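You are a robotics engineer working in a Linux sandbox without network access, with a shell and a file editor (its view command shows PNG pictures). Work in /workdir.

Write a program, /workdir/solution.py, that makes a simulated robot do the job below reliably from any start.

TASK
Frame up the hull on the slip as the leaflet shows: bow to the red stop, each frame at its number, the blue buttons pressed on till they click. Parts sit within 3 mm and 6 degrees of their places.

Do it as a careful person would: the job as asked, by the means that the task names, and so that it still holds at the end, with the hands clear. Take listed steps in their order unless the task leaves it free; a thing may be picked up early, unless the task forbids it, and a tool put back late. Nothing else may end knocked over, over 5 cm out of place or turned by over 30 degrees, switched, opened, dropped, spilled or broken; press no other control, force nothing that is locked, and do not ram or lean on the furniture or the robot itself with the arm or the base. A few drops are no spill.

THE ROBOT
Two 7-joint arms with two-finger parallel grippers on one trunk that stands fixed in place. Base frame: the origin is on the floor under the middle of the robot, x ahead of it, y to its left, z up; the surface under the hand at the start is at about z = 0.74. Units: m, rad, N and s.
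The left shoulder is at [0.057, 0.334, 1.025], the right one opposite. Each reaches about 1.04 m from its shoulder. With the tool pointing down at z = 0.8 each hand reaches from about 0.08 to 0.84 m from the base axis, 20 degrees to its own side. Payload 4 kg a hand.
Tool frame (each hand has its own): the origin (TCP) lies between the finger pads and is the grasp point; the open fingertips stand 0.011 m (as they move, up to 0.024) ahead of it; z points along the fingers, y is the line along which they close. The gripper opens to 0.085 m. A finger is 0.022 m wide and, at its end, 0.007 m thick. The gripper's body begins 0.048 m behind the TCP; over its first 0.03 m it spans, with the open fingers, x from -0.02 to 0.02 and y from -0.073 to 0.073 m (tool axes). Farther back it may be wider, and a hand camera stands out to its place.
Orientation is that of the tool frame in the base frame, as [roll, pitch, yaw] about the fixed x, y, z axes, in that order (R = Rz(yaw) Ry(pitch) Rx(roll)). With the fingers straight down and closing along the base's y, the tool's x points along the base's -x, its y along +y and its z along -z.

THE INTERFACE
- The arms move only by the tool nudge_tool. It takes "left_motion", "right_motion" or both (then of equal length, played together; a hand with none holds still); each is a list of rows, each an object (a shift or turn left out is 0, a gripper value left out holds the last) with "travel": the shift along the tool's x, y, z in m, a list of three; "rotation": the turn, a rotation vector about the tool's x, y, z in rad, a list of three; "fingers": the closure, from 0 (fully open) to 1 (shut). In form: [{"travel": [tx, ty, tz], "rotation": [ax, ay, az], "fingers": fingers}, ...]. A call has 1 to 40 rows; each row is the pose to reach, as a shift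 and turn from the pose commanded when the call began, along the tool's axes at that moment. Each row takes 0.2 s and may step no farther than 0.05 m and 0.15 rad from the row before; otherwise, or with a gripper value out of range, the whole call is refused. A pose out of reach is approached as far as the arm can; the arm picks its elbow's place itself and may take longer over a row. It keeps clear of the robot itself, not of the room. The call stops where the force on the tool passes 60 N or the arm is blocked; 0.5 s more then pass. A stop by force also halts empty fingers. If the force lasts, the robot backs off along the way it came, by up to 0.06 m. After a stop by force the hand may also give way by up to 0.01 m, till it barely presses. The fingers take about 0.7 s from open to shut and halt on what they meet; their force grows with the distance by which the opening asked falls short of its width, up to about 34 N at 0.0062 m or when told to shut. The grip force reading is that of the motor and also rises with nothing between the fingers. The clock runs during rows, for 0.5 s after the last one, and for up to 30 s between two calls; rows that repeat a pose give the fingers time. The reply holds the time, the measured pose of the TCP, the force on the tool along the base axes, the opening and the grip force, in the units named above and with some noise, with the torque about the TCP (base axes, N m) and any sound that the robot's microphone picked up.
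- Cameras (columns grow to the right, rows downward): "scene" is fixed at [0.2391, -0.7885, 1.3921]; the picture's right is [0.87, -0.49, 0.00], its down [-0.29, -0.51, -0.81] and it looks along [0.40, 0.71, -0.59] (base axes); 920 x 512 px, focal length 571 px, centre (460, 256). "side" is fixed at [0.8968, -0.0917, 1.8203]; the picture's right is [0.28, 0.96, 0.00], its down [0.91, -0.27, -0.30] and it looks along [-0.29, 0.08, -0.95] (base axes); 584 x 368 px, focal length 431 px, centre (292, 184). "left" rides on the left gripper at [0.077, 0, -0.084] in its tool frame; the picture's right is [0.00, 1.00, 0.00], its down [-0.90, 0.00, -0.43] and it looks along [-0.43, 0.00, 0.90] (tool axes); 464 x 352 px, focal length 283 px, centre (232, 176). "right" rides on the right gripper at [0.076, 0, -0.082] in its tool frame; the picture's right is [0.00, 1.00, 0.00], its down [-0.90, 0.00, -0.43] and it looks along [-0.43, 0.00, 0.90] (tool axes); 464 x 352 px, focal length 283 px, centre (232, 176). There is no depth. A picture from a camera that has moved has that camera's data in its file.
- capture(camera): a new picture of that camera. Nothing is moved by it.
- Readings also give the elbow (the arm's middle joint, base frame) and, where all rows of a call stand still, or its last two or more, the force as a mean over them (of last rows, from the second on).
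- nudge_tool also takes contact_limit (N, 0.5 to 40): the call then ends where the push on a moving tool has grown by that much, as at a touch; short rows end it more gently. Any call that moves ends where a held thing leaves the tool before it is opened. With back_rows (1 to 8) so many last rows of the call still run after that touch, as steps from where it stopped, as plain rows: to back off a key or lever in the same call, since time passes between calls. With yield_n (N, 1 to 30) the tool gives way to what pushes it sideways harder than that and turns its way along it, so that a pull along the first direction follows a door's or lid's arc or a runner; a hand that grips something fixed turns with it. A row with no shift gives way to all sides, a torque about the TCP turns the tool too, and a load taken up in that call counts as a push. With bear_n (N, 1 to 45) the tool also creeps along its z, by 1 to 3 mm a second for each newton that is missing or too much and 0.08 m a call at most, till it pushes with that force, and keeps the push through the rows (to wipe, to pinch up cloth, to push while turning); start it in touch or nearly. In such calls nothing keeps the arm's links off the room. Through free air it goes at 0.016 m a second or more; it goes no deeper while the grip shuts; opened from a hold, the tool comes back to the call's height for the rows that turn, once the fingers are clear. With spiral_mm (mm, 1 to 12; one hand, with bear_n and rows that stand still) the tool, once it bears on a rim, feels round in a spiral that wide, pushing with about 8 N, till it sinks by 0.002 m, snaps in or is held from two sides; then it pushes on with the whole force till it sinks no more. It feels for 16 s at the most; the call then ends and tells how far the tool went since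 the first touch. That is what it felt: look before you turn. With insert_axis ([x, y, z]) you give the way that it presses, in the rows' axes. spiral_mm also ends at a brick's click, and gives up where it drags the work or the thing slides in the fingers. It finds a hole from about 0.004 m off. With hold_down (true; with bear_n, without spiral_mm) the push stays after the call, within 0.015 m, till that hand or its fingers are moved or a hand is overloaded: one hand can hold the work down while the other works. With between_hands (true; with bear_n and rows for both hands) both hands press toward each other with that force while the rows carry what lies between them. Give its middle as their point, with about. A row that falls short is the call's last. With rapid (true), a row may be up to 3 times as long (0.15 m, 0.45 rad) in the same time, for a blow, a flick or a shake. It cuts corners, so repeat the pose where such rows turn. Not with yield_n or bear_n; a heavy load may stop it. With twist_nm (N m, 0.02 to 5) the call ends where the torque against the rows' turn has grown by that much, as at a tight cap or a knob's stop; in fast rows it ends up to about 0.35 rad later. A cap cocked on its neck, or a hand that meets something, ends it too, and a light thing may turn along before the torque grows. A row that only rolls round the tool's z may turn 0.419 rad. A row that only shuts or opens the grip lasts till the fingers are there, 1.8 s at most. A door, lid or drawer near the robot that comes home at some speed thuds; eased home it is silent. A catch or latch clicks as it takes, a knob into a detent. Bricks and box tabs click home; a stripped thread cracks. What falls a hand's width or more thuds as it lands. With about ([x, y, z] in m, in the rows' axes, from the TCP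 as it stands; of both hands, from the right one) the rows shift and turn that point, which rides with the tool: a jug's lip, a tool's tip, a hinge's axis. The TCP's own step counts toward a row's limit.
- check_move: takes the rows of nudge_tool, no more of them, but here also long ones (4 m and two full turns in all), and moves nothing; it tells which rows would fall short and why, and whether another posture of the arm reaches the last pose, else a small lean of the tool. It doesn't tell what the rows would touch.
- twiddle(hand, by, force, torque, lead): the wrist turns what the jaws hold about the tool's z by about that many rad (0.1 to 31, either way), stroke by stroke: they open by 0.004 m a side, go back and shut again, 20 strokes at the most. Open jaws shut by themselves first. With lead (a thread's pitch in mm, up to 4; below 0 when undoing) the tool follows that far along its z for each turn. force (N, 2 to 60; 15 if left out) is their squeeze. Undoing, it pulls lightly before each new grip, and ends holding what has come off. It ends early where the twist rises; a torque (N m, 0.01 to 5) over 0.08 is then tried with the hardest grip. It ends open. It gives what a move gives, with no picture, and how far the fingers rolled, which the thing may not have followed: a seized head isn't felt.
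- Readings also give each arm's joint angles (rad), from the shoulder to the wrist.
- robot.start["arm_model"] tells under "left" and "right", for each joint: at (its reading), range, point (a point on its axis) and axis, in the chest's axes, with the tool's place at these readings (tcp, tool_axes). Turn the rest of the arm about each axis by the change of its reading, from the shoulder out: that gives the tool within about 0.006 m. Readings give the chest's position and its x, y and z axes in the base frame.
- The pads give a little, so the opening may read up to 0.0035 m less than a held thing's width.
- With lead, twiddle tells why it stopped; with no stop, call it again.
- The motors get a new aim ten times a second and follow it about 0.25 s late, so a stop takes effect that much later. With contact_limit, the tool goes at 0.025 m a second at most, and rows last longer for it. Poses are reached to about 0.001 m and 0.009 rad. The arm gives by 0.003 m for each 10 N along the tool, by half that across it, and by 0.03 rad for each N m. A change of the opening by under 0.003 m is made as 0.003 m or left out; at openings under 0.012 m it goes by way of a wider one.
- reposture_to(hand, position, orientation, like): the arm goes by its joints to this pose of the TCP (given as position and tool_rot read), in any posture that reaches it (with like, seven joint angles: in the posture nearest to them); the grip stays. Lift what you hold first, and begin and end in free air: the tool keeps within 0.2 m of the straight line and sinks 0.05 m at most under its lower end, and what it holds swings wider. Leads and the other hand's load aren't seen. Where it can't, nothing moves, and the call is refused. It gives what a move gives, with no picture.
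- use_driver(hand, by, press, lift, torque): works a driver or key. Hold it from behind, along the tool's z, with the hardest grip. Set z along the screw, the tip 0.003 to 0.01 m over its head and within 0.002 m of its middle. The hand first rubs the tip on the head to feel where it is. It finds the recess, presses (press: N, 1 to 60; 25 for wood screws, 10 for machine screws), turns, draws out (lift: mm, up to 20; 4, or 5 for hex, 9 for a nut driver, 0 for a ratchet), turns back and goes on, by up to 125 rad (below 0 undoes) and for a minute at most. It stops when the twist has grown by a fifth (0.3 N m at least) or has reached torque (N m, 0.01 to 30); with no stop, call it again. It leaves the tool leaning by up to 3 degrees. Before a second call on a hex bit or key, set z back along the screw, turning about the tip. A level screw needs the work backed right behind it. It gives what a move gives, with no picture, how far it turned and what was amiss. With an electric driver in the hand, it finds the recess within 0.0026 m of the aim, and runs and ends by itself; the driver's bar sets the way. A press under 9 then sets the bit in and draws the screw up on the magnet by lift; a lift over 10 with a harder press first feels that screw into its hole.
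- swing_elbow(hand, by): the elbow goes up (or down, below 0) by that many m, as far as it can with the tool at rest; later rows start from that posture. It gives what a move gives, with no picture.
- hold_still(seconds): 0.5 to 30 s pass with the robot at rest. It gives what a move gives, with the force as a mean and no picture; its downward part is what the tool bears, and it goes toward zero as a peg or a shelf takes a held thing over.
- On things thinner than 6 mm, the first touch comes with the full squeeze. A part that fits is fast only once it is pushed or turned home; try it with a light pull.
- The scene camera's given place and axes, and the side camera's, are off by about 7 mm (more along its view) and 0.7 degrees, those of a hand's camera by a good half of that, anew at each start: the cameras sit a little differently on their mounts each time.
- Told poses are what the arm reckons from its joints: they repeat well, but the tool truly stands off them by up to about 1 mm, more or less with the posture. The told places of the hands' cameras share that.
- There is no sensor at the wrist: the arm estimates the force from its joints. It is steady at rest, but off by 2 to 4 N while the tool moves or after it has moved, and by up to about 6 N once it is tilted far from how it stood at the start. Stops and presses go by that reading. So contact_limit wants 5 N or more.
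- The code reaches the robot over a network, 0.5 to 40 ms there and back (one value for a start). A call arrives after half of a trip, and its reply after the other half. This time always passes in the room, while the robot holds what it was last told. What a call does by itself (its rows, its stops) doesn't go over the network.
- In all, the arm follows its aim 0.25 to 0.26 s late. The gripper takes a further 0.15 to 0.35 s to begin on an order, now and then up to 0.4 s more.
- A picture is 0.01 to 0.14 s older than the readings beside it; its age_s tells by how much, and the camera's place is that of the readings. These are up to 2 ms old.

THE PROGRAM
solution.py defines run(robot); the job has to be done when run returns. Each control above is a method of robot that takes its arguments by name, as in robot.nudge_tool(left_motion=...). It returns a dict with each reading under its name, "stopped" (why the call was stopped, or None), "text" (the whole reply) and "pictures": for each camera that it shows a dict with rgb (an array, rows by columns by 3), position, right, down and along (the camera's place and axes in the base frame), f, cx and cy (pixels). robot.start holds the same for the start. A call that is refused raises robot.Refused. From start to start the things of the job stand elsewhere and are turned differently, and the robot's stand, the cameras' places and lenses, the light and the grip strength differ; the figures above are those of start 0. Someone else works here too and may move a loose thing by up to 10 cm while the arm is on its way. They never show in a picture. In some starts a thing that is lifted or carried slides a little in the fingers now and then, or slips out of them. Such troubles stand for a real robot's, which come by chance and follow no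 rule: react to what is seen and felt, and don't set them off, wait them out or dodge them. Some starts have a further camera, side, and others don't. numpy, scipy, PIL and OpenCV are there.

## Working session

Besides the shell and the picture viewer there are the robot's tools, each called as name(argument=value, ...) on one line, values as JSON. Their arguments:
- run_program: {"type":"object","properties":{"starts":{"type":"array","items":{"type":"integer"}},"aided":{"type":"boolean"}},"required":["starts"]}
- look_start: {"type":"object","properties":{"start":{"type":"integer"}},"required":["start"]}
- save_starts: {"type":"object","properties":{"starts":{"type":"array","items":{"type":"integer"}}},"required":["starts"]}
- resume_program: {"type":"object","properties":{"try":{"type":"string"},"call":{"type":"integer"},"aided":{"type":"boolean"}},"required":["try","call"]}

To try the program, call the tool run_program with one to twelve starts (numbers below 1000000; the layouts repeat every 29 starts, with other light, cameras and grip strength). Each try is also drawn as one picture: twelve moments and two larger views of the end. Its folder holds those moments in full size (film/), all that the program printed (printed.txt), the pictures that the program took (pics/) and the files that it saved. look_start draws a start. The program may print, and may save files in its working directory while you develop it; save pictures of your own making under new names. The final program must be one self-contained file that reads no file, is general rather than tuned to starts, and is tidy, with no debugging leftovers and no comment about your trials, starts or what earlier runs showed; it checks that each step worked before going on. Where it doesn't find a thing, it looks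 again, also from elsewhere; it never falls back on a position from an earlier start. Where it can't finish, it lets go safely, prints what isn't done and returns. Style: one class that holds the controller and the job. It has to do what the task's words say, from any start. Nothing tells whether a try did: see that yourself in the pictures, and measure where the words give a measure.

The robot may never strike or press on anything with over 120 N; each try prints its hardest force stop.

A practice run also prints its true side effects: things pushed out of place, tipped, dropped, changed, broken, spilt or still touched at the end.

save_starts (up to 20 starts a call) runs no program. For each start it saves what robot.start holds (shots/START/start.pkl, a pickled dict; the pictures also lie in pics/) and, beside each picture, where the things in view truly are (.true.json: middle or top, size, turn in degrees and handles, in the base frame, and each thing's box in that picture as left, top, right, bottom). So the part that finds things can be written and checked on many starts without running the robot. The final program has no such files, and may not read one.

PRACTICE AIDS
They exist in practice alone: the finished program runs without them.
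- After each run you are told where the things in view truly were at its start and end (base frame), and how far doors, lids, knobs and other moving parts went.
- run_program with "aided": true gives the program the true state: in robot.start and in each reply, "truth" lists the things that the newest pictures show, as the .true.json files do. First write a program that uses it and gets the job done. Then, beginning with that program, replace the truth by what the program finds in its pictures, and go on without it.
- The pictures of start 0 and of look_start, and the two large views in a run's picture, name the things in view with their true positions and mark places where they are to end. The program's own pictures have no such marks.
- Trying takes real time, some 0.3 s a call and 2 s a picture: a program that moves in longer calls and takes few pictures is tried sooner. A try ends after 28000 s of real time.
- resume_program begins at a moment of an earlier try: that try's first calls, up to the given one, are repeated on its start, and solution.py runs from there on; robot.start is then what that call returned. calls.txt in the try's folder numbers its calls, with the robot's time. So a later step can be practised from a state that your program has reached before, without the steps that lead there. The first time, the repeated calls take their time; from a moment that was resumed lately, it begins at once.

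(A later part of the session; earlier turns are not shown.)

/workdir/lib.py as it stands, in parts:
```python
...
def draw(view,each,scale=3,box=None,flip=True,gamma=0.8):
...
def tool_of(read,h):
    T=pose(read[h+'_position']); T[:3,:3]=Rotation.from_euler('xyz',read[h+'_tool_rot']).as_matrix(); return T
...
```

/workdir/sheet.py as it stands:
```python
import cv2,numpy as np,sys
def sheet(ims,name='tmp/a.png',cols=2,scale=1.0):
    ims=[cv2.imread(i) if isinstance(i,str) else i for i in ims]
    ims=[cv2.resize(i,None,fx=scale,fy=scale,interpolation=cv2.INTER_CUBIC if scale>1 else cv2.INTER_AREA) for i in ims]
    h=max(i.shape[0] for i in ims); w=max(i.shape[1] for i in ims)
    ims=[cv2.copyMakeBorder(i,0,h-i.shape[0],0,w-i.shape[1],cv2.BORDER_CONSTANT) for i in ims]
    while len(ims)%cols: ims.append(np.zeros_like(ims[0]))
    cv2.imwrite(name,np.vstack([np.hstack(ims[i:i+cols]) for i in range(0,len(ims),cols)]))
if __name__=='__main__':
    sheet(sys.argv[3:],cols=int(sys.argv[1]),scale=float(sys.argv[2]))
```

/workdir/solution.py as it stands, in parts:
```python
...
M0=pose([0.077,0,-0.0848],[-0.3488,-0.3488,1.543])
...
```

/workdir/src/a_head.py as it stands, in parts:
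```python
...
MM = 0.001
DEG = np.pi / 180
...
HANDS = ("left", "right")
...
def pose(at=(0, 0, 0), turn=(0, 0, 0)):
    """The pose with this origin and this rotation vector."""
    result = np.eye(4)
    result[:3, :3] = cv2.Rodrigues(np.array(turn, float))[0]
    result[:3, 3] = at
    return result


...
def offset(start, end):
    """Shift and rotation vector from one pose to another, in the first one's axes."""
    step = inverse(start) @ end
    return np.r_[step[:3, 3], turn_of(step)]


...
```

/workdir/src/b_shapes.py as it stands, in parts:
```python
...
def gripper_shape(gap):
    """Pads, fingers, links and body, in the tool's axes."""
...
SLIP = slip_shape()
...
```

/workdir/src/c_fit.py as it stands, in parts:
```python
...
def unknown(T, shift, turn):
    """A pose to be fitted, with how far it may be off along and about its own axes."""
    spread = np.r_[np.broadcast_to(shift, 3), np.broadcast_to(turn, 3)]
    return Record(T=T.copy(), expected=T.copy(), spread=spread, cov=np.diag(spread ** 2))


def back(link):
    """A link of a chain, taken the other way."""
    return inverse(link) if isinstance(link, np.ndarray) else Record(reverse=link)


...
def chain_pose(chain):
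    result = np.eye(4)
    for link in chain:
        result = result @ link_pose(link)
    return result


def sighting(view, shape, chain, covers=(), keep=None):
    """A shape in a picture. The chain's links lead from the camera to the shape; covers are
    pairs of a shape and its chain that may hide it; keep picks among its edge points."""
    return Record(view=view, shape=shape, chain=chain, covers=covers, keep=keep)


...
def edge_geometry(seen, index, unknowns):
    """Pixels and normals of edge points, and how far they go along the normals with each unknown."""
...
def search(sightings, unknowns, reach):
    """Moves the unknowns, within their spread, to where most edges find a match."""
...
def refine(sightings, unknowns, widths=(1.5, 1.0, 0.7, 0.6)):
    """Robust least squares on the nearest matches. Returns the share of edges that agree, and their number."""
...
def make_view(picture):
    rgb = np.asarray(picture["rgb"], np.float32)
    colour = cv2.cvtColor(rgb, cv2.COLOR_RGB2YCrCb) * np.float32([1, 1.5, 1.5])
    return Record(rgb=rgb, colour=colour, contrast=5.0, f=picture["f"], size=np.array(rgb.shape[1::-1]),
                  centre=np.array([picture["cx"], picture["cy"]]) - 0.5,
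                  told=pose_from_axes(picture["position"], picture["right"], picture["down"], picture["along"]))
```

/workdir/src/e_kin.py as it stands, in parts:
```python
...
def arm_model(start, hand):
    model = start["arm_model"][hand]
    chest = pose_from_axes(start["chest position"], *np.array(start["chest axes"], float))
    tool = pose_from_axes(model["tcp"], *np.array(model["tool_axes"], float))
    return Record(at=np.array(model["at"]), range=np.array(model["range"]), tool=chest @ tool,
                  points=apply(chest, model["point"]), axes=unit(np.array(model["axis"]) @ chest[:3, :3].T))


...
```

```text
truly, at the start (base frame, m): building slip middle [0.637, 0.065, 0.763], turned -90.0 degrees; keel middle [0.529, 0.062, 0.785], turned -90.0 degrees; hull frame middle [0.503, 0.414, 0.773], turned -90.0 degrees; hull frame middle [0.627, 0.371, 0.773], turned -90.0 degrees; hull frame middle [0.503, 0.328, 0.773], turned -90.0 degrees; hull frame middle [0.627, 0.457, 0.773], turned -90.0 degrees; hull frame middle [0.627, 0.328, 0.773], turned -90.0 degrees; hull frame middle [0.503, 0.371, 0.773], turned -90.0 degrees; hull frame middle [0.627, 0.414, 0.773], turned -90.0 degrees; hull frame middle [0.503, 0.457, 0.773], turned -90.0 degrees; stringer middle [0.424, -0.028, 0.756], turned 73.0 degrees; stringer middle [0.489, 0.07, 0.756], turned -90.0 degrees; aft deck middle [0.513, -0.295, 0.765], turned -106.0 degrees; fore deck middle [0.724, -0.258, 0.759], turned 53.0 degrees; deck button middle [0.402, -0.224, 0.748], turned -98.0 degrees; deck button middle [0.405, -0.361, 0.747], turned 141.0 degrees
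truly, at the end (base frame, m): building slip middle [0.637, 0.065, 0.763], turned -90.0 degrees; keel middle [0.529, 0.062, 0.785], turned -90.0 degrees; hull frame middle [0.503, 0.414, 0.773], turned -90.0 degrees; hull frame middle [0.627, 0.371, 0.773], turned -90.0 degrees; hull frame middle [0.503, 0.328, 0.773], turned -90.0 degrees; hull frame middle [0.627, 0.457, 0.773], turned -90.0 degrees; hull frame middle [0.627, 0.328, 0.773], turned -90.0 degrees; hull frame middle [0.503, 0.371, 0.773], turned -90.0 degrees; hull frame middle [0.627, 0.414, 0.773], turned -90.0 degrees; hull frame middle [0.503, 0.457, 0.773], turned -90.0 degrees; stringer middle [0.424, -0.028, 0.756], turned 73.0 degrees; stringer middle [0.489, 0.07, 0.756], turned -90.0 degrees; aft deck middle [0.513, -0.295, 0.765], turned -106.0 degrees; fore deck middle [0.724, -0.258, 0.759], turned 53.0 degrees; deck button middle [0.402, -0.224, 0.748], turned -98.0 degrees; deck button middle [0.405, -0.361, 0.747], turned 141.0 degrees
0.852, -0.01, 1.042, 0.009, 1.253, -0.342]
hold left t 12.8 err [-0.3  1.1 -0.5] [ 1.6  2.  -0. ] None F [0.0, -0.5, 0.0] [0.333, 0.846, -0.01, 1.054, 0.009, 1.244, -0.342]
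grip 0.03 14.5 0.0303 0.0
go left t 17.0 err [ 0.  -0.1 -0.6] [4.2 3.2 1.7] None F [-0.2, 0.2, 1.0] [0.216, 0.871, -0.286, 1.038, 0.232, 1.264, 0.744]
hold left t 18.0 err [ 0.1 -0.3 -0.4] [4.5 2.3 3.7] None F [-0.1, 0.1, 0.9] [0.218, 0.871, -0.286, 1.038, 0.23, 1.264, 0.742]
grip 0.018 19.3 0.0183 0.0
go left t 23.4 err [ 0.1 -0.3  1.1] [-1.2 -3.4  0.3] None F [2.1, 0.6, -0.3] [0.463, 0.846, 0.276, 1.066, -0.216, 1.251, -1.431]
hold left t 24.4 err [ 0.  -0.2  0.7] [-1.2 -3.4 -3.7] None F [2.5, 0.5, -0.6] [0.463, 0.846, 0.276, 1.066, -0.216, 1.251, -1.429]
go left t 27.2 err [-0.6  0.8  0. ] [ 0.6 -6.  -2. ] None F [3.0, -0.4, 0.1] [-0.641, 0.227, -0.211, 1.761, 0.051, 1.154, 0.417]
go right t 30.1 err [0.3 0.1 0.3] [-2.   3.6 -3.8] None F [1.1, 1.8, -0.8] [-0.003, 0.435, -0.419, 1.405, 0.176, 1.342, 1.147]
go right t 33.0 err [-0.2 -0.3 -0.4] [ 5.  -6.9  4.4] None F [0.7, 0.4, -0.3] [0.148, 0.112, -0.143, 1.941, 0.218, 0.665, -0.428]
hold right t 34.0 err [-0.  -0.2 -0.2] [ 1.5 -6.9  7.7] None F [0.6, 0.3, -0.6] [0.15, 0.112, -0.143, 1.939, 0.22, 0.667, -0.426]
go right t 36.3 err [ 1.1 -1.1 -0.5] [-1.4  2.1 -2.7] None F [-0.3, 0.0, -0.8] [0.635, 0.379, -0.204, 1.581, 0.499, 0.932, -1.065]
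hold right t 37.3 err [ 1.1 -1.2 -0.1] [-1.4  0.1 -2.7] None F [-0.5, 0.2, -1.0] [0.635, 0.379, -0.204, 1.581, 0.499, 0.932, -1.065]
grip 0.085 38.8 0.0852 0.0
go right t 40.3 err [-0.4 -0.1 -0.4] [ 0.6  7.  -2. ] None F [1.3, 1.3, 0.2] [0.442, 1.033, -0.276, 0.693, 0.234, 1.443, -0.618]
hold right t 41.4 err [-0.7 -0.3 -0.4] [ 0.6  4.  -2. ] None F [1.0, 1.1, -0.1] [0.442, 1.028, -0.276, 0.7, 0.236, 1.436, -0.621]
grip 0.03 42.9 0.0297 0.0
go right t 45.2 err [ 0.6  0.4 -0.9] [ 5.2  0.2 -3.3] None F [0.0, 0.5, 0.9] [0.51, 1.011, -0.042, 0.712, 0.031, 1.415, -1.759]
hold right t 46.2 err [ 0.7  0.1 -1.2] [ 5.2  0.2 -0.3] None F [0.1, 0.4, 0.9] [0.508, 1.011, -0.042, 0.712, 0.031, 1.417, -1.758]
grip 0.018 47.3 0.0177 0.0
go right t 51.4 err [-0.6  0.2  0.3] [-1.6 -4.3  5.3] None F [-0.4, -0.7, 0.3] [0.391, 1.047, -0.466, 0.703, 0.407, 1.45, 0.538]
hold right t 52.4 err [-0.6  0.1  0.7] [-1.9 -5.3  1.3] None F [-0.3, -0.4, 0.2] [0.391, 1.045, -0.466, 0.705, 0.407, 1.45, 0.534]
go right t 56.4 err [0.8 0.6 2.5] [-3.6  5.   2. ] None F [1.1, 2.3, -0.7] [-0.611, 0.23, -0.187, 1.747, 0.052, 1.173, 0.41]

start 26: the program ran to its end; ended at 55 s after 41 calls; force stops 0; side effects: none; picture: runs/008_start26/film.png
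truly, at the start (base frame, m): building slip middle [0.495, -0.017, 0.763], turned 93.0 degrees; keel middle [0.379, -0.038, 0.785], turned -90.0 degrees; hull frame middle [0.353, 0.314, 0.773], turned -90.0 degrees; hull frame middle [0.477, 0.271, 0.773], turned -90.0 degrees; hull frame middle [0.353, 0.228, 0.773], turned -90.0 degrees; hull frame middle [0.477, 0.357, 0.773], turned -90.0 degrees; hull frame middle [0.477, 0.228, 0.773], turned -90.0 degrees; hull frame middle [0.353, 0.271, 0.773], turned -90.0 degrees; hull frame middle [0.477, 0.314, 0.773], turned -90.0 degrees; hull frame middle [0.353, 0.357, 0.773], turned -90.0 degrees; stringer middle [0.303, -0.03, 0.756], turned -90.0 degrees; stringer middle [0.339, -0.03, 0.756], turned -90.0 degrees; aft deck middle [0.373, -0.353, 0.765], turned -90.0 degrees; fore deck middle [0.502, -0.435, 0.761], turned -91.0 degrees; deck button middle [0.257, -0.334, 0.748], turned -86.0 degrees; deck button middle [0.269, -0.463, 0.755], turned 141.0 degrees
truly, at the end (base frame, m): building slip middle [0.495, -0.017, 0.763], turned 93.0 degrees; keel middle [0.379, -0.038, 0.785], turned -90.0 degrees; hull frame middle [0.353, 0.314, 0.773], turned -90.0 degrees; hull frame middle [0.477, 0.271, 0.773], turned -90.0 degrees; hull frame middle [0.353, 0.228, 0.773], turned -90.0 degrees; hull frame middle [0.477, 0.357, 0.773], turned -90.0 degrees; hull frame middle [0.477, 0.228, 0.773], turned -90.0 degrees; hull frame middle [0.353, 0.271, 0.773], turned -90.0 degrees; hull frame middle [0.477, 0.314, 0.773], turned -90.0 degrees; hull frame middle [0.353, 0.357, 0.773], turned -90.0 degrees; stringer middle [0.303, -0.03, 0.756], turned -90.0 degrees; stringer middle [0.339, -0.03, 0.756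], turned -90.0 degrees; aft deck middle [0.373, -0.353, 0.765], turned -90.0 degrees; fore deck middle [0.502, -0.435, 0.761], turned -91.0 degrees; deck button middle [0.257, -0.334, 0.748], turned -86.0 degrees; deck button middle [0.269, -0.463, 0.755], turned 141.0 degrees
 left t 13.4 err [-0.9  0.3 -0.5] [ 1.6  2.  -4. ] None F [-0.7, -1.5, -1.7] [-2.063, -0.84, -2.121, 1.447, -0.728, 1.264, 0.017]
grip 0.03 15.0 0.0297 0.1
go left t 17.3 err [ 0.8  0.1 -0.2] [ 3.1 -2.7 -0.3] None F [-0.7, -0.8, -0.9] [-2.183, -0.742, -2.396, 1.449, -0.522, 1.154, 1.089]
hold left t 18.3 err [ 0.8  0.  -0.2] [ 0.5 -1.5  3.7] None F [-0.7, -0.7, -0.8] [-2.183, -0.742, -2.395, 1.449, -0.524, 1.154, 1.087]
grip 0.018 19.4 0.0175 0.1
go left t 23.6 err [-0.1  0.   0.1] [-2.4 -0.8 -1.7] None F [0.5, 0.1, -2.1] [-1.986, -0.958, -1.876, 1.445, -0.916, 1.396, -1.086]
hold left t 24.6 err [-0.1 -0.1  0.1] [-2.4 -0.8 -1.7] None F [0.6, 0.0, -2.1] [-1.986, -0.958, -1.878, 1.445, -0.916, 1.396, -1.086]
go left t 28.1 err [-0.6 -0.5  1.2] [3.6 5.  2. ] None F [-1.0, -2.0, 0.3] [-2.829, -0.4, -1.997, 1.737, -0.375, 1.257, 0.922]
go right t 31.0 err [-0.3 -0.2 -0.1] [-0.  -3.6 -1.8] None F [-0.1, 1.6, 1.6] [-0.653, 0.271, -0.918, 1.784, 0.23, 1.197, 1.237]
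go right t 33.9 err [ 0.4 -0.3  0.4] [-1.4  5.1 -2.7] None F [1.1, 1.0, 0.6] [-1.075, -0.408, -0.63, 2.265, -0.557, 0.867, 0.728]
hold right t 34.9 err [0.5 0.1 0.3] [-1.5  7.1  2.3] None F [1.4, 1.3, 0.6] [-1.075, -0.407, -0.63, 2.265, -0.555, 0.869, 0.73]
go right t 36.6 err [-0.9 -0.2 -0.1] [-3.2 -3.9 -2.6] None F [-0.3, -0.8, -1.4] [-1.03, -0.702, -1.154, 2.058, -0.672, 0.997, 0.087]
hold right t 37.6 err [-0.5  0.3 -0.1] [ 0.4 -4.9 -1.8] None F [-0.5, -0.4, -1.2] [-1.03, -0.7, -1.154, 2.059, -0.675, 0.993, 0.089]
grip 0.085 38.3 0.0853 0.0
go right t 40.1 err [ 0.1 -0.2  0.7] [-1.6  2.   2. ] None F [-0.8, 1.9, -0.1] [-2.037, -0.888, -1.948, 1.511, -0.84, 1.321, 0.176]
hold right t 41.2 err [ 0.  -0.7  0.4] [-1.6  2.   2. ] None F [-1.1, 1.1, -0.6] [-2.037, -0.888, -1.948, 1.511, -0.84, 1.321, 0.176]
grip 0.03 42.5 0.03 0.1
go right t 44.8 err [0.7 0.1 1.1] [-0.7 -4.1 -5.3] None F [-0.3, 2.7, -0.4] [-1.983, -1.026, -1.714, 1.511, -1.018, 1.477, -0.941]
hold right t 45.8 err [0.8 0.  1.2] [ 1.2 -3.4 -3.3] None F [-0.3, 2.7, -0.5] [-1.983, -1.025, -1.714, 1.511, -1.018, 1.477, -0.939]
grip 0.018 47.0 0.0181 0.2
go right t 51.1 err [-0.1  0.5 -0.3] [-1.6  4.4  3.3] None F [-1.1, 0.9, 0.3] [-2.136, -0.771, -2.211, 1.511, -0.644, 1.194, 1.26]
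hold right t 52.1 err [-0.2  0.6 -0.6] [-2.2  5.7  0.3] None F [-1.1, 1.0, 0.3] [-2.136, -0.771, -2.21, 1.511, -0.646, 1.194, 1.258]
go right t 54.7 err [-0.1 -1.1 -1.4] [10.6 -5.   3. ] None F [0.5, 2.7, -0.3] [-2.749, -0.527, -1.756, 1.738, -0.543, 1.34, 1.108]
```

```bash
cd /workdir && cat > data.py <<'E'
import pickle,glob
from lib import *
def load(path):
    log=pickle.load(open(path+'/rec.pkl','rb')); out=[]; read=log[0][2]
    for n,k,r in log[1:]:
        if n=='capture':
            c=k['camera']; out.append(Record(cam=c,pic=r['pictures'][c],read=read,truth=r.get('truth')))
        elif 'left_position' in r: read=r
    return log[0][2],out
SS=[0,1,3,5,6,7,9,12,15,17,18,23,26]
def data(s): return load('/workdir/runs/007_start0' if s==0 else f'/workdir/runs/008_start{s}')
E
python -c "
from data import *
ims=[]
for s in (3,9,26):
    st,v=data(s)
    ims+=[v[i].pic['rgb'][::-1,::-1,::-1].copy() for i in (0,1,6,5)]
sheet(ims,cols=4)
print(st['arm_model']['left']['range'])
"
```

```text
[[-3.05433, 3.05433], [-2.19911, 2.19911], [-3.05433, 3.05433], [0.03491, 2.53073], [-3.05433, 3.05433], [-2.04204, 2.04204], [-3.05433, 3.05433]]
```

View /workdir/tmp/a.png

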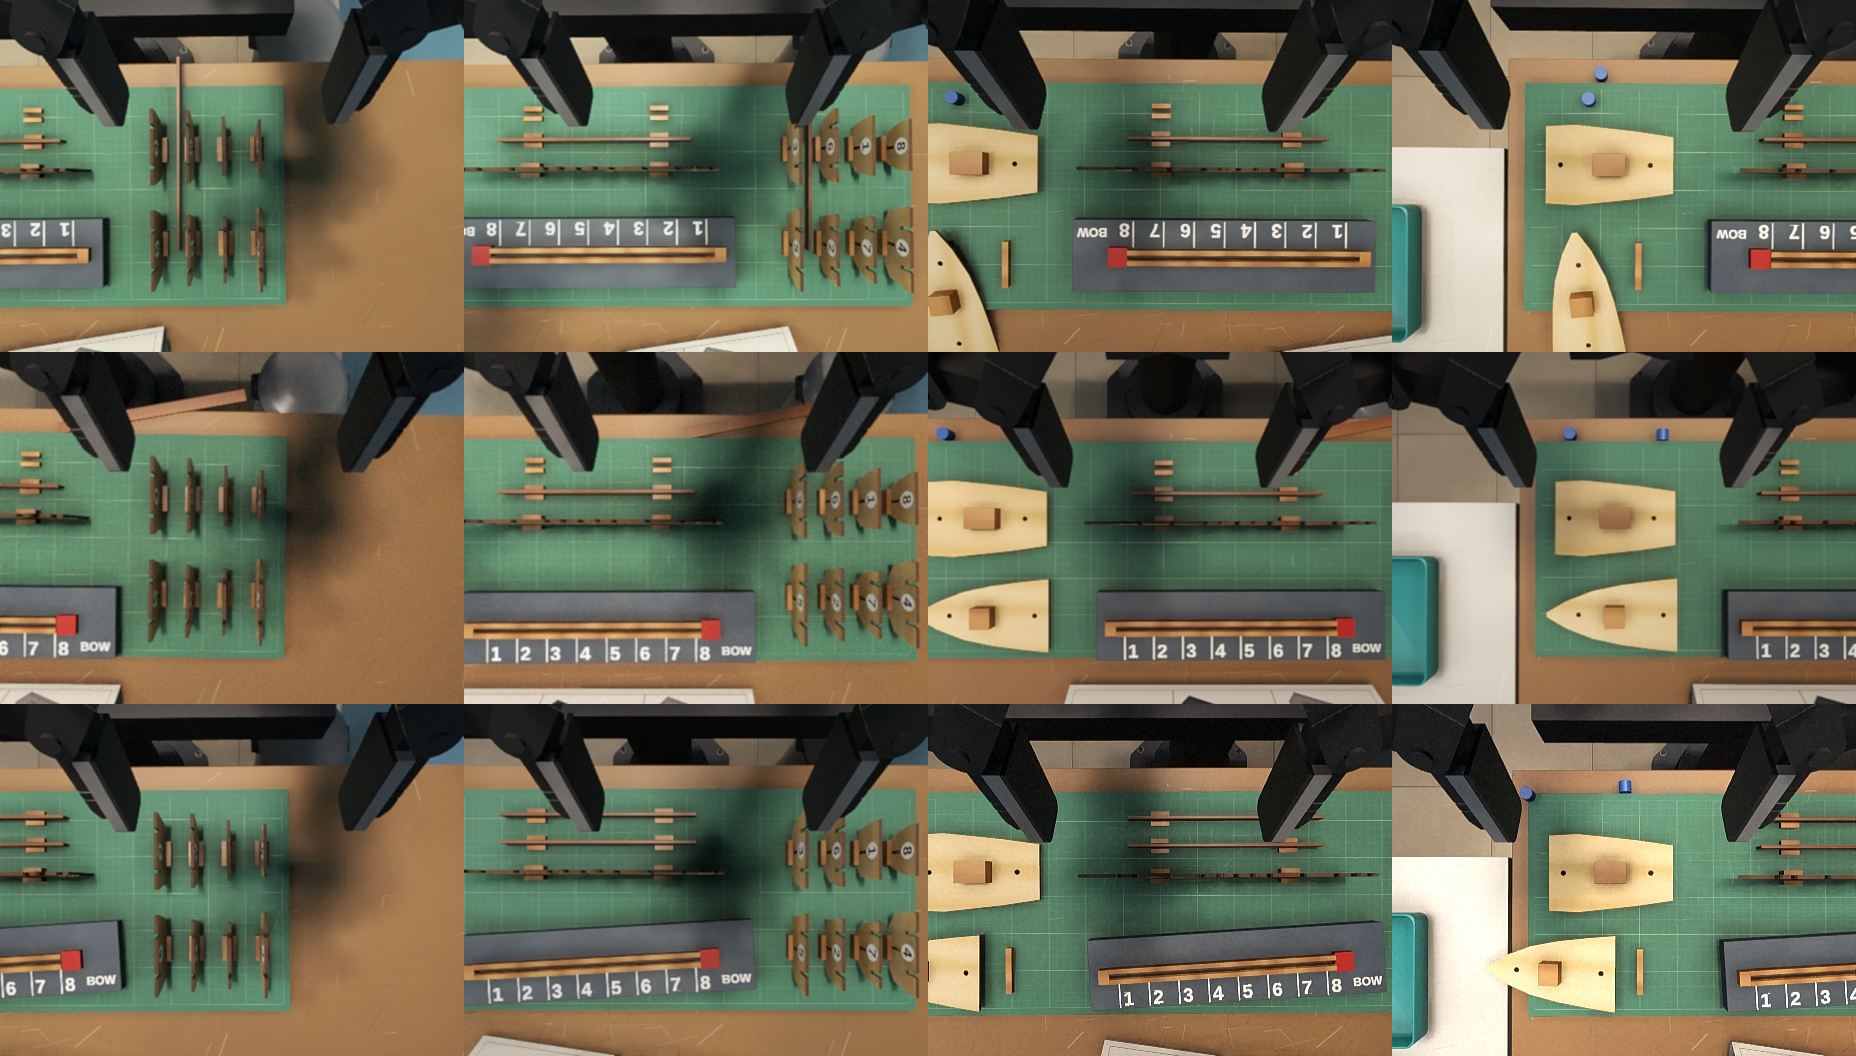

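```bash
cd /workdir && cat > cal.py <<'E'
from data import *
def slip_truth(st):
    t=[t for t in st['truth'] if t['name']=='building slip'][0]
    return pose([t['centre'][0],t['centre'][1],0.7677],[0,0,t['turn_deg']*DEG if 'turn_deg' in t else t['turn']*DEG])
def prep(v):
    for o in v:
        o.view=make_view(o.pic)
        if o.cam in HANDS:
            o.tool=tool_of(o.read,o.cam); o.gap=round(o.read[o.cam+'_finger_gap'],4)
def calib(s,pads=False):
    st,v=data(s); prep(v)
    slip=unknown(slip_truth(st),[3*MM,3*MM,2*MM],[0.003,0.003,0.02])
    mounts={h:unknown(M0,4*MM,0.008) for h in HANDS}
    S=[];err=[]
    for h in HANDS:
        mine=[o for o in v if o.cam==h]
        for o in mine:
            o.err=unknown(o.tool,0.4*MM,0.002)
            o.chain=[back(mounts[h]),back(o.err)]
            g=gripper_shape(o.gap)
            o.seen=sighting(o.view,SLIP,o.chain+[slip],[(g,[back(mounts[h])])])
            o.pads=sighting(o.view,g,[back(mounts[h])])
        search([o.seen for o in mine[1:]],[mounts[h]],14)
        refine([o.seen for o in mine[1:]],[mounts[h]],(3,2))
        S+=[o.seen for o in mine]; err+=[o.err for o in mine]
    U=[slip,*mounts.values(),*err]
    r=refine(S,U,(2,1.5,1,0.7))
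    if pads: r=refine(S+[o.pads for o in v if o.cam in HANDS],U,(2,1.5,1,0.7))
    return Record(st=st,v=v,slip=slip,mounts=mounts,r=r)
if __name__=='__main__':
    print([t for t in data(1)[0]['truth']][0])
    for s in SS:
        t=time.time(); c=calib(s)
        print(s,round(c.r.support,2),offset(c.slip.expected,c.slip.T)*1e3,[offset(M0,m.T)*1e3 for m in c.mounts.values()],np.sqrt(np.diag(c.mounts['left'].cov))*1e3,round(time.time()-t,1))
        pickle.dump(c,open(f'tmp/cal{s}.pkl','wb'))
E
python cal.py
```

```text
{'name': 'building slip', 'centre': [0.484, 0.123, 0.763], 'size': [0.38, 0.09, 0.03], 'yaw': -90.0, 'tilt': 0, 'foot_top_z': [0.748, 0.778]}Traceback (most recent call last):
  File "/workdir/cal.py", line 33, in <module>
    t=time.time(); c=calib(s)
                     ~~~~~^^^
  File "/workdir/cal.py", line 12, in calib
    slip=unknown(slip_truth(st),[3*MM,3*MM,2*MM],[0.003,0.003,0.02])
                 ~~~~~~~~~~^^^^
  File "/workdir/cal.py", line 4, in slip_truth
    return pose([t['centre'][0],t['centre'][1],0.7677],[0,0,t['turn_deg']*DEG if 'turn_deg' in t else t['turn']*DEG])
                                                                                                      ~^^^^^^^^
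KeyError: 'turn'
```

```bash
cd /workdir && sed -i "s/t\['turn_deg'\]\*DEG if 'turn_deg' in t else t\['turn'\]\*DEG/t['yaw']*DEG/" cal.py && python cal.py
```

```text
{'name': 'building slip', 'centre': [0.484, 0.123, 0.763], 'size': [0.38, 0.09, 0.03], 'yaw': -90.0, 'tilt': 0, 'foot_top_z': [0.748, 0.778]}
0 0.78 [-0.053 -0.131 -1.86  -0.077  1.867  1.437] [array([-0.529, -2.485, -3.653, -6.808, -4.97 ,  2.703]), array([ 1.649,  2.965, -9.741, -7.332,  6.149, -4.672])] [0.377 0.53  0.788 1.409 1.46  1.581] 0.5
1 0.76 [-0.461  0.175 -0.154  0.49   0.397  1.592] [array([-2.476, -1.561, -5.434,  6.432,  6.088,  0.09 ]), array([ 0.076, -0.37 , -0.953,  7.797,  2.374, -0.683])] [0.376 0.526 0.788 1.425 1.431 1.588] 0.5
3 0.76 [-0.172 -0.158  0.921 -1.835  1.818 -1.332] [array([-2.876, -1.009, -4.125, -5.426,  1.988,  7.312]), array([-1.902,  4.327,  9.513,  2.93 , -2.882, -7.117])] [0.376 0.534 0.781 1.435 1.443 1.58 ] 0.5
5 0.78 [-0.369 -0.016  0.736  1.139  0.904  0.658] [array([-2.756, -4.146, 12.09 , -2.822,  1.601,  3.304]), array([  3.05 ,   1.729,   2.471, -11.821,   5.797,  -2.206])] [0.357 0.504 0.779 1.377 1.427 1.565] 0.4
6 0.8 [-0.039  0.129  0.834  1.122  0.706 -1.307] [array([ 0.545, -5.396,  5.744,  3.526, -3.207,  4.071]), array([0.048, 2.741, 1.418, 3.566, 1.03 , 0.717])] [0.357 0.51  0.787 1.394 1.41  1.565] 0.5
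7 0.79 [ 0.272  0.148  0.107  0.245  0.767 -0.83 ] [array([ 0.316,  2.788, -3.106, -5.47 , -6.42 , -5.559]), array([-4.763, -1.216,  1.876,  6.135, -0.554, -3.722])] [0.376 0.534 0.783 1.438 1.445 1.572] 0.5
9 0.73 [ -0.396  -0.007   1.568 -12.692   1.851   3.234] [array([ 1.474, -0.58 ,  1.147, -1.594,  0.972, -3.351]), array([  1.283,   3.575, -11.421,  -1.95 ,   3.476,  -1.692])] [0.378 0.527 0.772 1.471 1.474 1.561] 0.5
12 0.78 [ -0.145   0.002   3.262 -13.599   2.416  -0.475] [array([ 2.54 , -0.137, -3.627,  7.089, -1.386,  0.71 ]), array([ 1.616,  4.119,  2.106,  1.662,  5.087, -3.191])] [0.367 0.522 0.77  1.476 1.411 1.599] 0.5
15 0.8 [-0.048  0.164  0.271  1.999  0.072 -3.124] [array([-0.881,  1.372, -1.052,  9.001, -3.431, -1.262]), array([-1.086,  2.094, -6.327,  4.768,  2.307,  6.099])] [0.373 0.521 0.789 1.423 1.439 1.583] 0.5
17 0.82 [ -0.134   0.532   2.751 -14.097   1.151   0.578] [array([ 0.064,  5.988,  5.46 ,  4.2  , -8.642,  4.435]), array([-2.022,  5.289, -4.273,  2.102,  0.748, -2.983])] [0.365 0.52  0.758 1.486 1.448 1.513] 0.4
18 0.8 [-0.649  0.366  0.999  2.16   0.907 -0.187] [array([ 1.185,  1.308,  5.754, -9.32 ,  4.153, -8.533]), array([ 0.528, -5.387, -2.745, -2.105,  3.556,  2.425])] [0.362 0.504 0.761 1.35  1.444 1.521] 0.4
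23 0.7 [ 0.47  -0.042  0.051 -3.314  1.388 -0.594] [array([-3.79 , -0.198, -4.27 , -1.918, -3.479,  0.607]), array([-1.206, -0.295,  3.895,  3.664,  4.898, -4.054])] [0.381 0.539 0.783 1.454 1.453 1.595] 0.4
26 0.77 [  0.032   0.516   1.655 -11.908   1.488   7.436] [array([ 3.313,  2.254, -1.99 , -0.373,  1.477,  0.261]), array([-0.814,  7.394,  0.148,  3.675, -2.71 , -0.006])] [0.373 0.534 0.769 1.504 1.452 1.575] 0.4
```

```bash
cd /workdir && cat > resid.py <<'E'
from lib import *
def edge_residuals(eachs,shape,minn=15,minagree=0.2):
    "per model edge: displacement (mm) in the shape's axes"
    acc={}
    for e in eachs:
        if e.seen.shape is not shape: continue
        T=chain_pose(e.seen.chain); _,_,pull,_=edge_geometry(e.seen,e.index,[])
        pl=pull@T[:3,:3]*MM
        for k,p,m,a in zip(shape.edge[e.index],pl,e.miss,e.agree):
            acc.setdefault(k,[]).append((*p,m,a))
    for k in sorted(acc):
        A=np.array(acc[k]); n=len(A); good=A[:,4]>minagree
        if n<minn: continue
        P=shape.points[shape.edge==k]/MM; i=np.flatnonzero(shape.edge==k)[0]
        if good.sum()>3:
            J=A[good,:3]; H=J.T@J+0.3*np.eye(3); d=np.linalg.solve(H,J.T@A[good,3]); sd=np.sqrt(np.diag(np.linalg.inv(H+1e3*np.outer(shape.tangents[i],shape.tangents[i]))))*0.4
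            print(k,shape.stuff[i],'from',np.round(P[0],1),'to',np.round(P[-1],1),'n',n,'agree %.2f'%A[:,4].mean(),'d',np.round(d,2),'sd',np.round(sd,2),'rms %.2f'%np.std(A[good,3]-J@d))
        else: print(k,shape.stuff[i],'from',np.round(P[0],1),'to',np.round(P[-1],1),'n',n,'no match')
E
python -c "
from cal import *
from resid import *
cs=[pickle.load(open(f'tmp/cal{s}.pkl','rb')) for s in (12,3)]
ims=[]
for c in cs:
    for i in (2,3): ims.append(draw(c.v[i].view,c.r.each,scale=2))
sheet(ims,cols=2)
"
```

```text
(no output)
```

View /workdir/tmp/a.png

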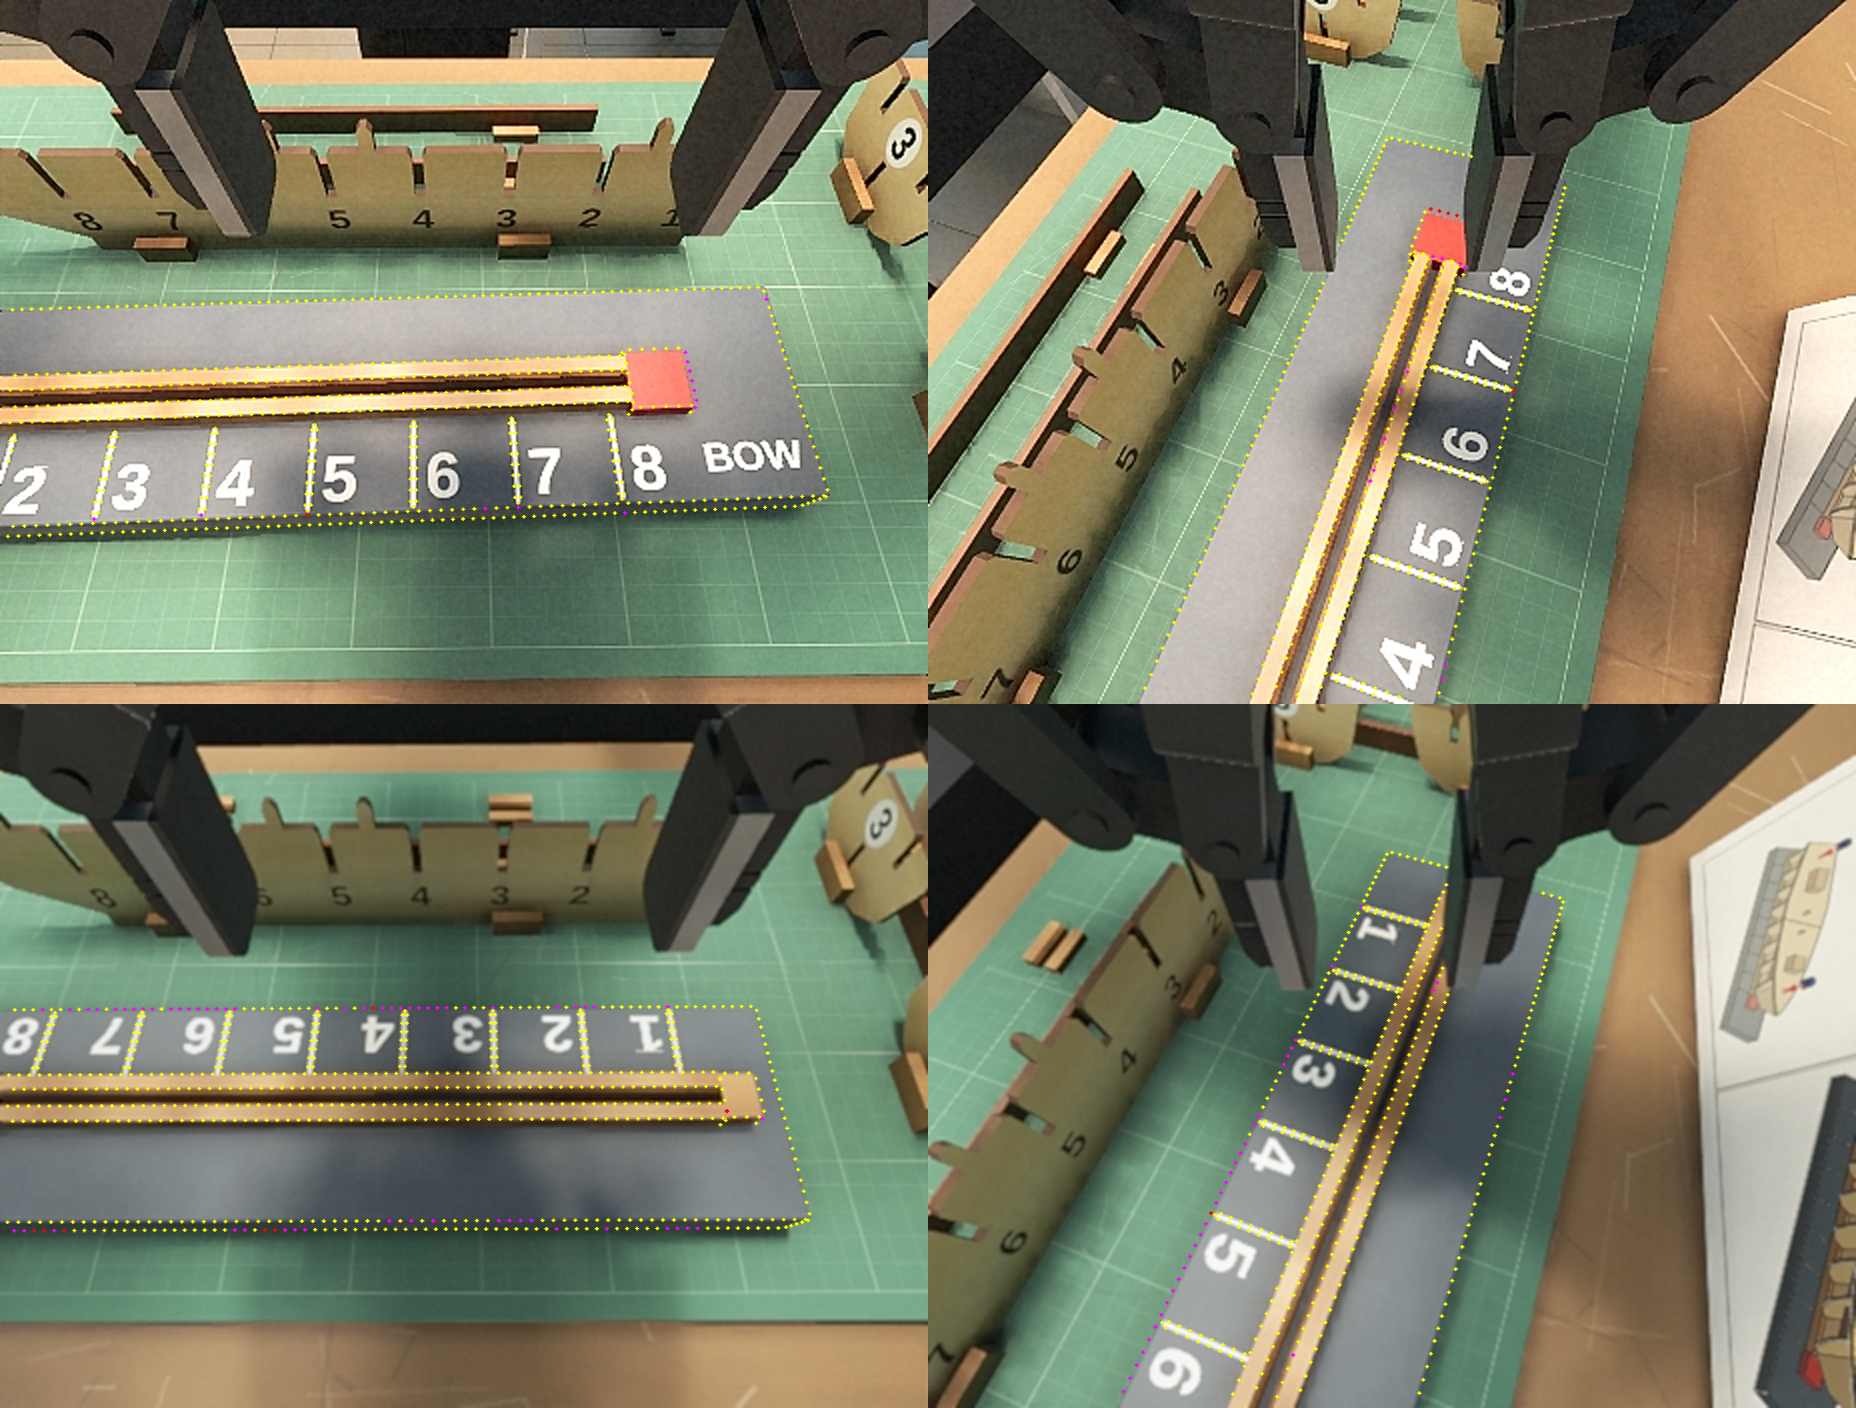

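```bash
cd /workdir && sed -i "s/slip=unknown(slip_truth(st),\[3\*MM,3\*MM,2\*MM\],\[0.003,0.003,0.02\])/slip=unknown(slip_truth(st),[3*MM,3*MM,0.3*MM],[0.0003,0.0003,0.02])/" cal.py && cat > t4.py <<'E'
from cal import *
from resid import *
cs=[calib(s) for s in SS]
for c in cs: print(round(c.r.support,2),offset(c.slip.expected,c.slip.T)*1e3, np.round(c.st['chest axes'],4).ravel())
E=[e for c in cs for e in c.r.each]
edge_residuals(E,SLIP,100)
E
python t4.py | cut -c1-190 | grep -v "'white'.*to.*n [0-9][0-9][0-9] agree" 
```

```text
0.78 [ 0.071 -0.207 -0.208  0.013  0.131  1.575] [ 1.  0.  0. -0.  1.  0.  0.  0.  1.]
0.76 [-0.436  0.152 -0.027  0.021  0.026  1.744] [ 1.  0.  0. -0.  1.  0.  0.  0.  1.]
0.76 [-0.051 -0.038  0.134 -0.085  0.129 -1.438] [1. 0. 0. 0. 1. 0. 0. 0. 1.]
0.78 [-0.303 -0.027  0.07   0.036  0.067  0.673] [1. 0. 0. 0. 1. 0. 0. 0. 1.]
0.8 [ 0.009  0.133  0.084  0.018  0.042 -1.269] [1. 0. 0. 0. 1. 0. 0. 0. 1.]
0.79 [ 0.319  0.143  0.008  0.006  0.054 -0.728] [1. 0. 0. 0. 1. 0. 0. 0. 1.]
0.73 [-0.267  0.144 -0.    -0.349  0.131  3.36 ] [1. 0. 0. 0. 1. 0. 0. 0. 1.]
0.78 [ 0.025  0.096  0.188 -0.326  0.167 -0.555] [1. 0. 0. 0. 1. 0. 0. 0. 1.]
0.8 [-0.037  0.119 -0.003  0.062  0.003 -3.136] [1. 0. 0. 0. 1. 0. 0. 0. 1.]
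0.82 [-0.033  0.46   0.096 -0.216  0.065  0.054] [1. 0. 0. 0. 1. 0. 0. 0. 1.]
0.8 [-0.587  0.321  0.088  0.083  0.058 -0.017] [ 1.  0.  0. -0.  1.  0.  0.  0.  1.]
0.7 [ 0.555  0.087  0.052 -0.123  0.094 -0.715] [1. 0. 0. 0. 1. 0. 0. 0. 1.]
0.77 [ 0.131  0.647 -0.014 -0.307  0.095  7.287] [ 1.  0.  0. -0.  1.  0.  0.  0.  1.]
0 ['navy' 'navy'] from [-188.  -45.  -20.] to [188. -45. -20.] n 3109 agree 0.73 d [ 0.   -0.13  2.68] sd [0.01 0.03 0.18] rms 0.22
1 ['navy' 'navy'] from [-188.  -45.    0.] to [188. -45.   0.] n 8806 agree 0.59 d [-0.    0.32 -0.6 ] sd [0.01 0.01 0.02] rms 0.48
2 ['navy' 'navy'] from [-190.  -45.  -18.] to [-190.  -45.   -2.] n 135 agree 0.71 d [ 0.41 -0.24 -0.  ] sd [0.1  0.04 0.01] rms 0.45
3 ['navy' 'navy'] from [190. -43. -20.] to [190.  43. -20.] n 286 agree 0.61 d [-0.68 -0.   -0.81] sd [0.16 0.01 0.47] rms 0.45
4 ['navy' 'navy'] from [190. -43.   0.] to [190.  43.   0.] n 1093 agree 0.65 d [ 0.14  0.   -0.2 ] sd [0.02 0.01 0.03] rms 0.34
5 ['navy' 'navy'] from [190. -45. -18.] to [190. -45.  -2.] n 138 agree 0.69 d [-0.57 -0.25  0.  ] sd [0.1  0.05 0.01] rms 0.39
6 ['navy' 'navy'] from [188.  45. -20.] to [-188.   45.  -20.] n 2477 agree 0.56 d [0.   0.62 5.45] sd [0.01 0.03 0.19] rms 0.28
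7 ['navy' 'navy'] from [188.  45.   0.] to [-188.   45.    0.] n 8423 agree 0.62 d [-0.  -0.3 -0. ] sd [0.01 0.   0.02] rms 0.44
8 ['navy' 'navy'] from [190.  45. -18.] to [190.  45.  -2.] n 144 agree 0.76 d [-0.25  0.09  0.  ] sd [0.1  0.05 0.01] rms 0.27
9 ['navy' 'navy'] from [-190.   43.  -20.] to [-190.  -43.  -20.] n 286 agree 0.58 d [-0.59  0.    0.55] sd [0.19 0.01 0.46] rms 0.77
10 ['navy' 'navy'] from [-190.   43.    0.] to [-190.  -43.    0.] n 1150 agree 0.69 d [-0.14 -0.   -0.28] sd [0.02 0.01 0.03] rms 0.30
11 ['navy' 'navy'] from [-190.   45.  -18.] to [-190.   45.   -2.] n 132 agree 0.73 d [0.89 0.26 0.  ] sd [0.11 0.05 0.01] rms 0.34
13 ['oak' 'oak'] from [-161.    -9.5   10. ] to [119.   -9.5  10. ] n 6415 agree 0.87 d [ 0.    0.01 -0.34] sd [0.01 0.   0.02] rms 0.19
19 ['oak' 'oak'] from [119.   -3.5  10. ] to [-161.    -3.5   10. ] n 6242 agree 0.82 d [-0.    0.19  0.34] sd [0.01 0.   0.02] rms 0.37
25 ['oak' 'oak'] from [-161.     3.5   10. ] to [119.    3.5  10. ] n 6142 agree 0.76 d [ 0.   -0.31  0.14] sd [0.01 0.   0.02] rms 0.48
31 ['oak' 'oak'] from [119.    9.5  10. ] to [-161.     9.5   10. ] n 6168 agree 0.87 d [-0.   -0.   -0.25] sd [0.01 0.   0.02] rms 0.18
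37 ['oak' 'oak'] from [-174.7   -9.    10. ] to [-165.3   -9.    10. ] n 167 agree 0.86 d [-0.   -0.09 -0.52] sd [0.01 0.03 0.1 ] rms 0.18
40 ['oak' 'oak'] from [-163.    -6.8   10. ] to [-163.     6.7   10. ] n 235 agree 0.65 d [ 0.09 -0.   -0.24] sd [0.03 0.01 0.07] rms 0.42
43 ['oak' 'oak'] from [-165.3    9.    10. ] to [-174.7    9.    10. ] n 149 agree 0.85 d [-0.   -0.06 -0.35] sd [0.01 0.03 0.1 ] rms 0.16
46 ['oak' 'oak'] from [-177.     6.8   10. ] to [-177.    -6.7   10. ] n 190 agree 0.68 d [ 0.68  0.   -0.24] sd [0.04 0.01 0.07] rms 0.19
49 ['red' 'red'] from [123.4 -12.   10. ] to [142.6 -12.   10. ] n 373 agree 0.71 d [ 0.    0.01 -1.95] sd [0.01 0.02 0.07] rms 0.27
50 ['red' 'red'] from [121.  -12.    2.5] to [121.  -12.    7.5] n 108 agree 0.54 d [0.27 0.29 0.  ] sd [0.07 0.05 0.01] rms 0.76
52 ['red' 'red'] from [145. -10.  10.] to [145.  10.  10.] n 387 agree 0.42 d [-0.58 -0.   -1.78] sd [0.03 0.01 0.09] rms 0.21
55 ['red' 'red'] from [142.6  12.   10. ] to [123.4  12.   10. ] n 353 agree 0.75 d [ 0.   -0.05 -1.77] sd [0.01 0.02 0.07] rms 0.19
58 ['red' 'red'] from [121.  10.  10.] to [121. -10.  10.] n 434 agree 0.67 d [-0.11 -0.   -0.81] sd [0.02 0.01 0.05] rms 0.54
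59 ['red' 'red'] from [121.   12.    2.5] to [121.   12.    7.5] n 105 agree 0.62 d [ 0.57  0.   -0.  ] sd [0.06 0.05 0.01] rms 0.60
```

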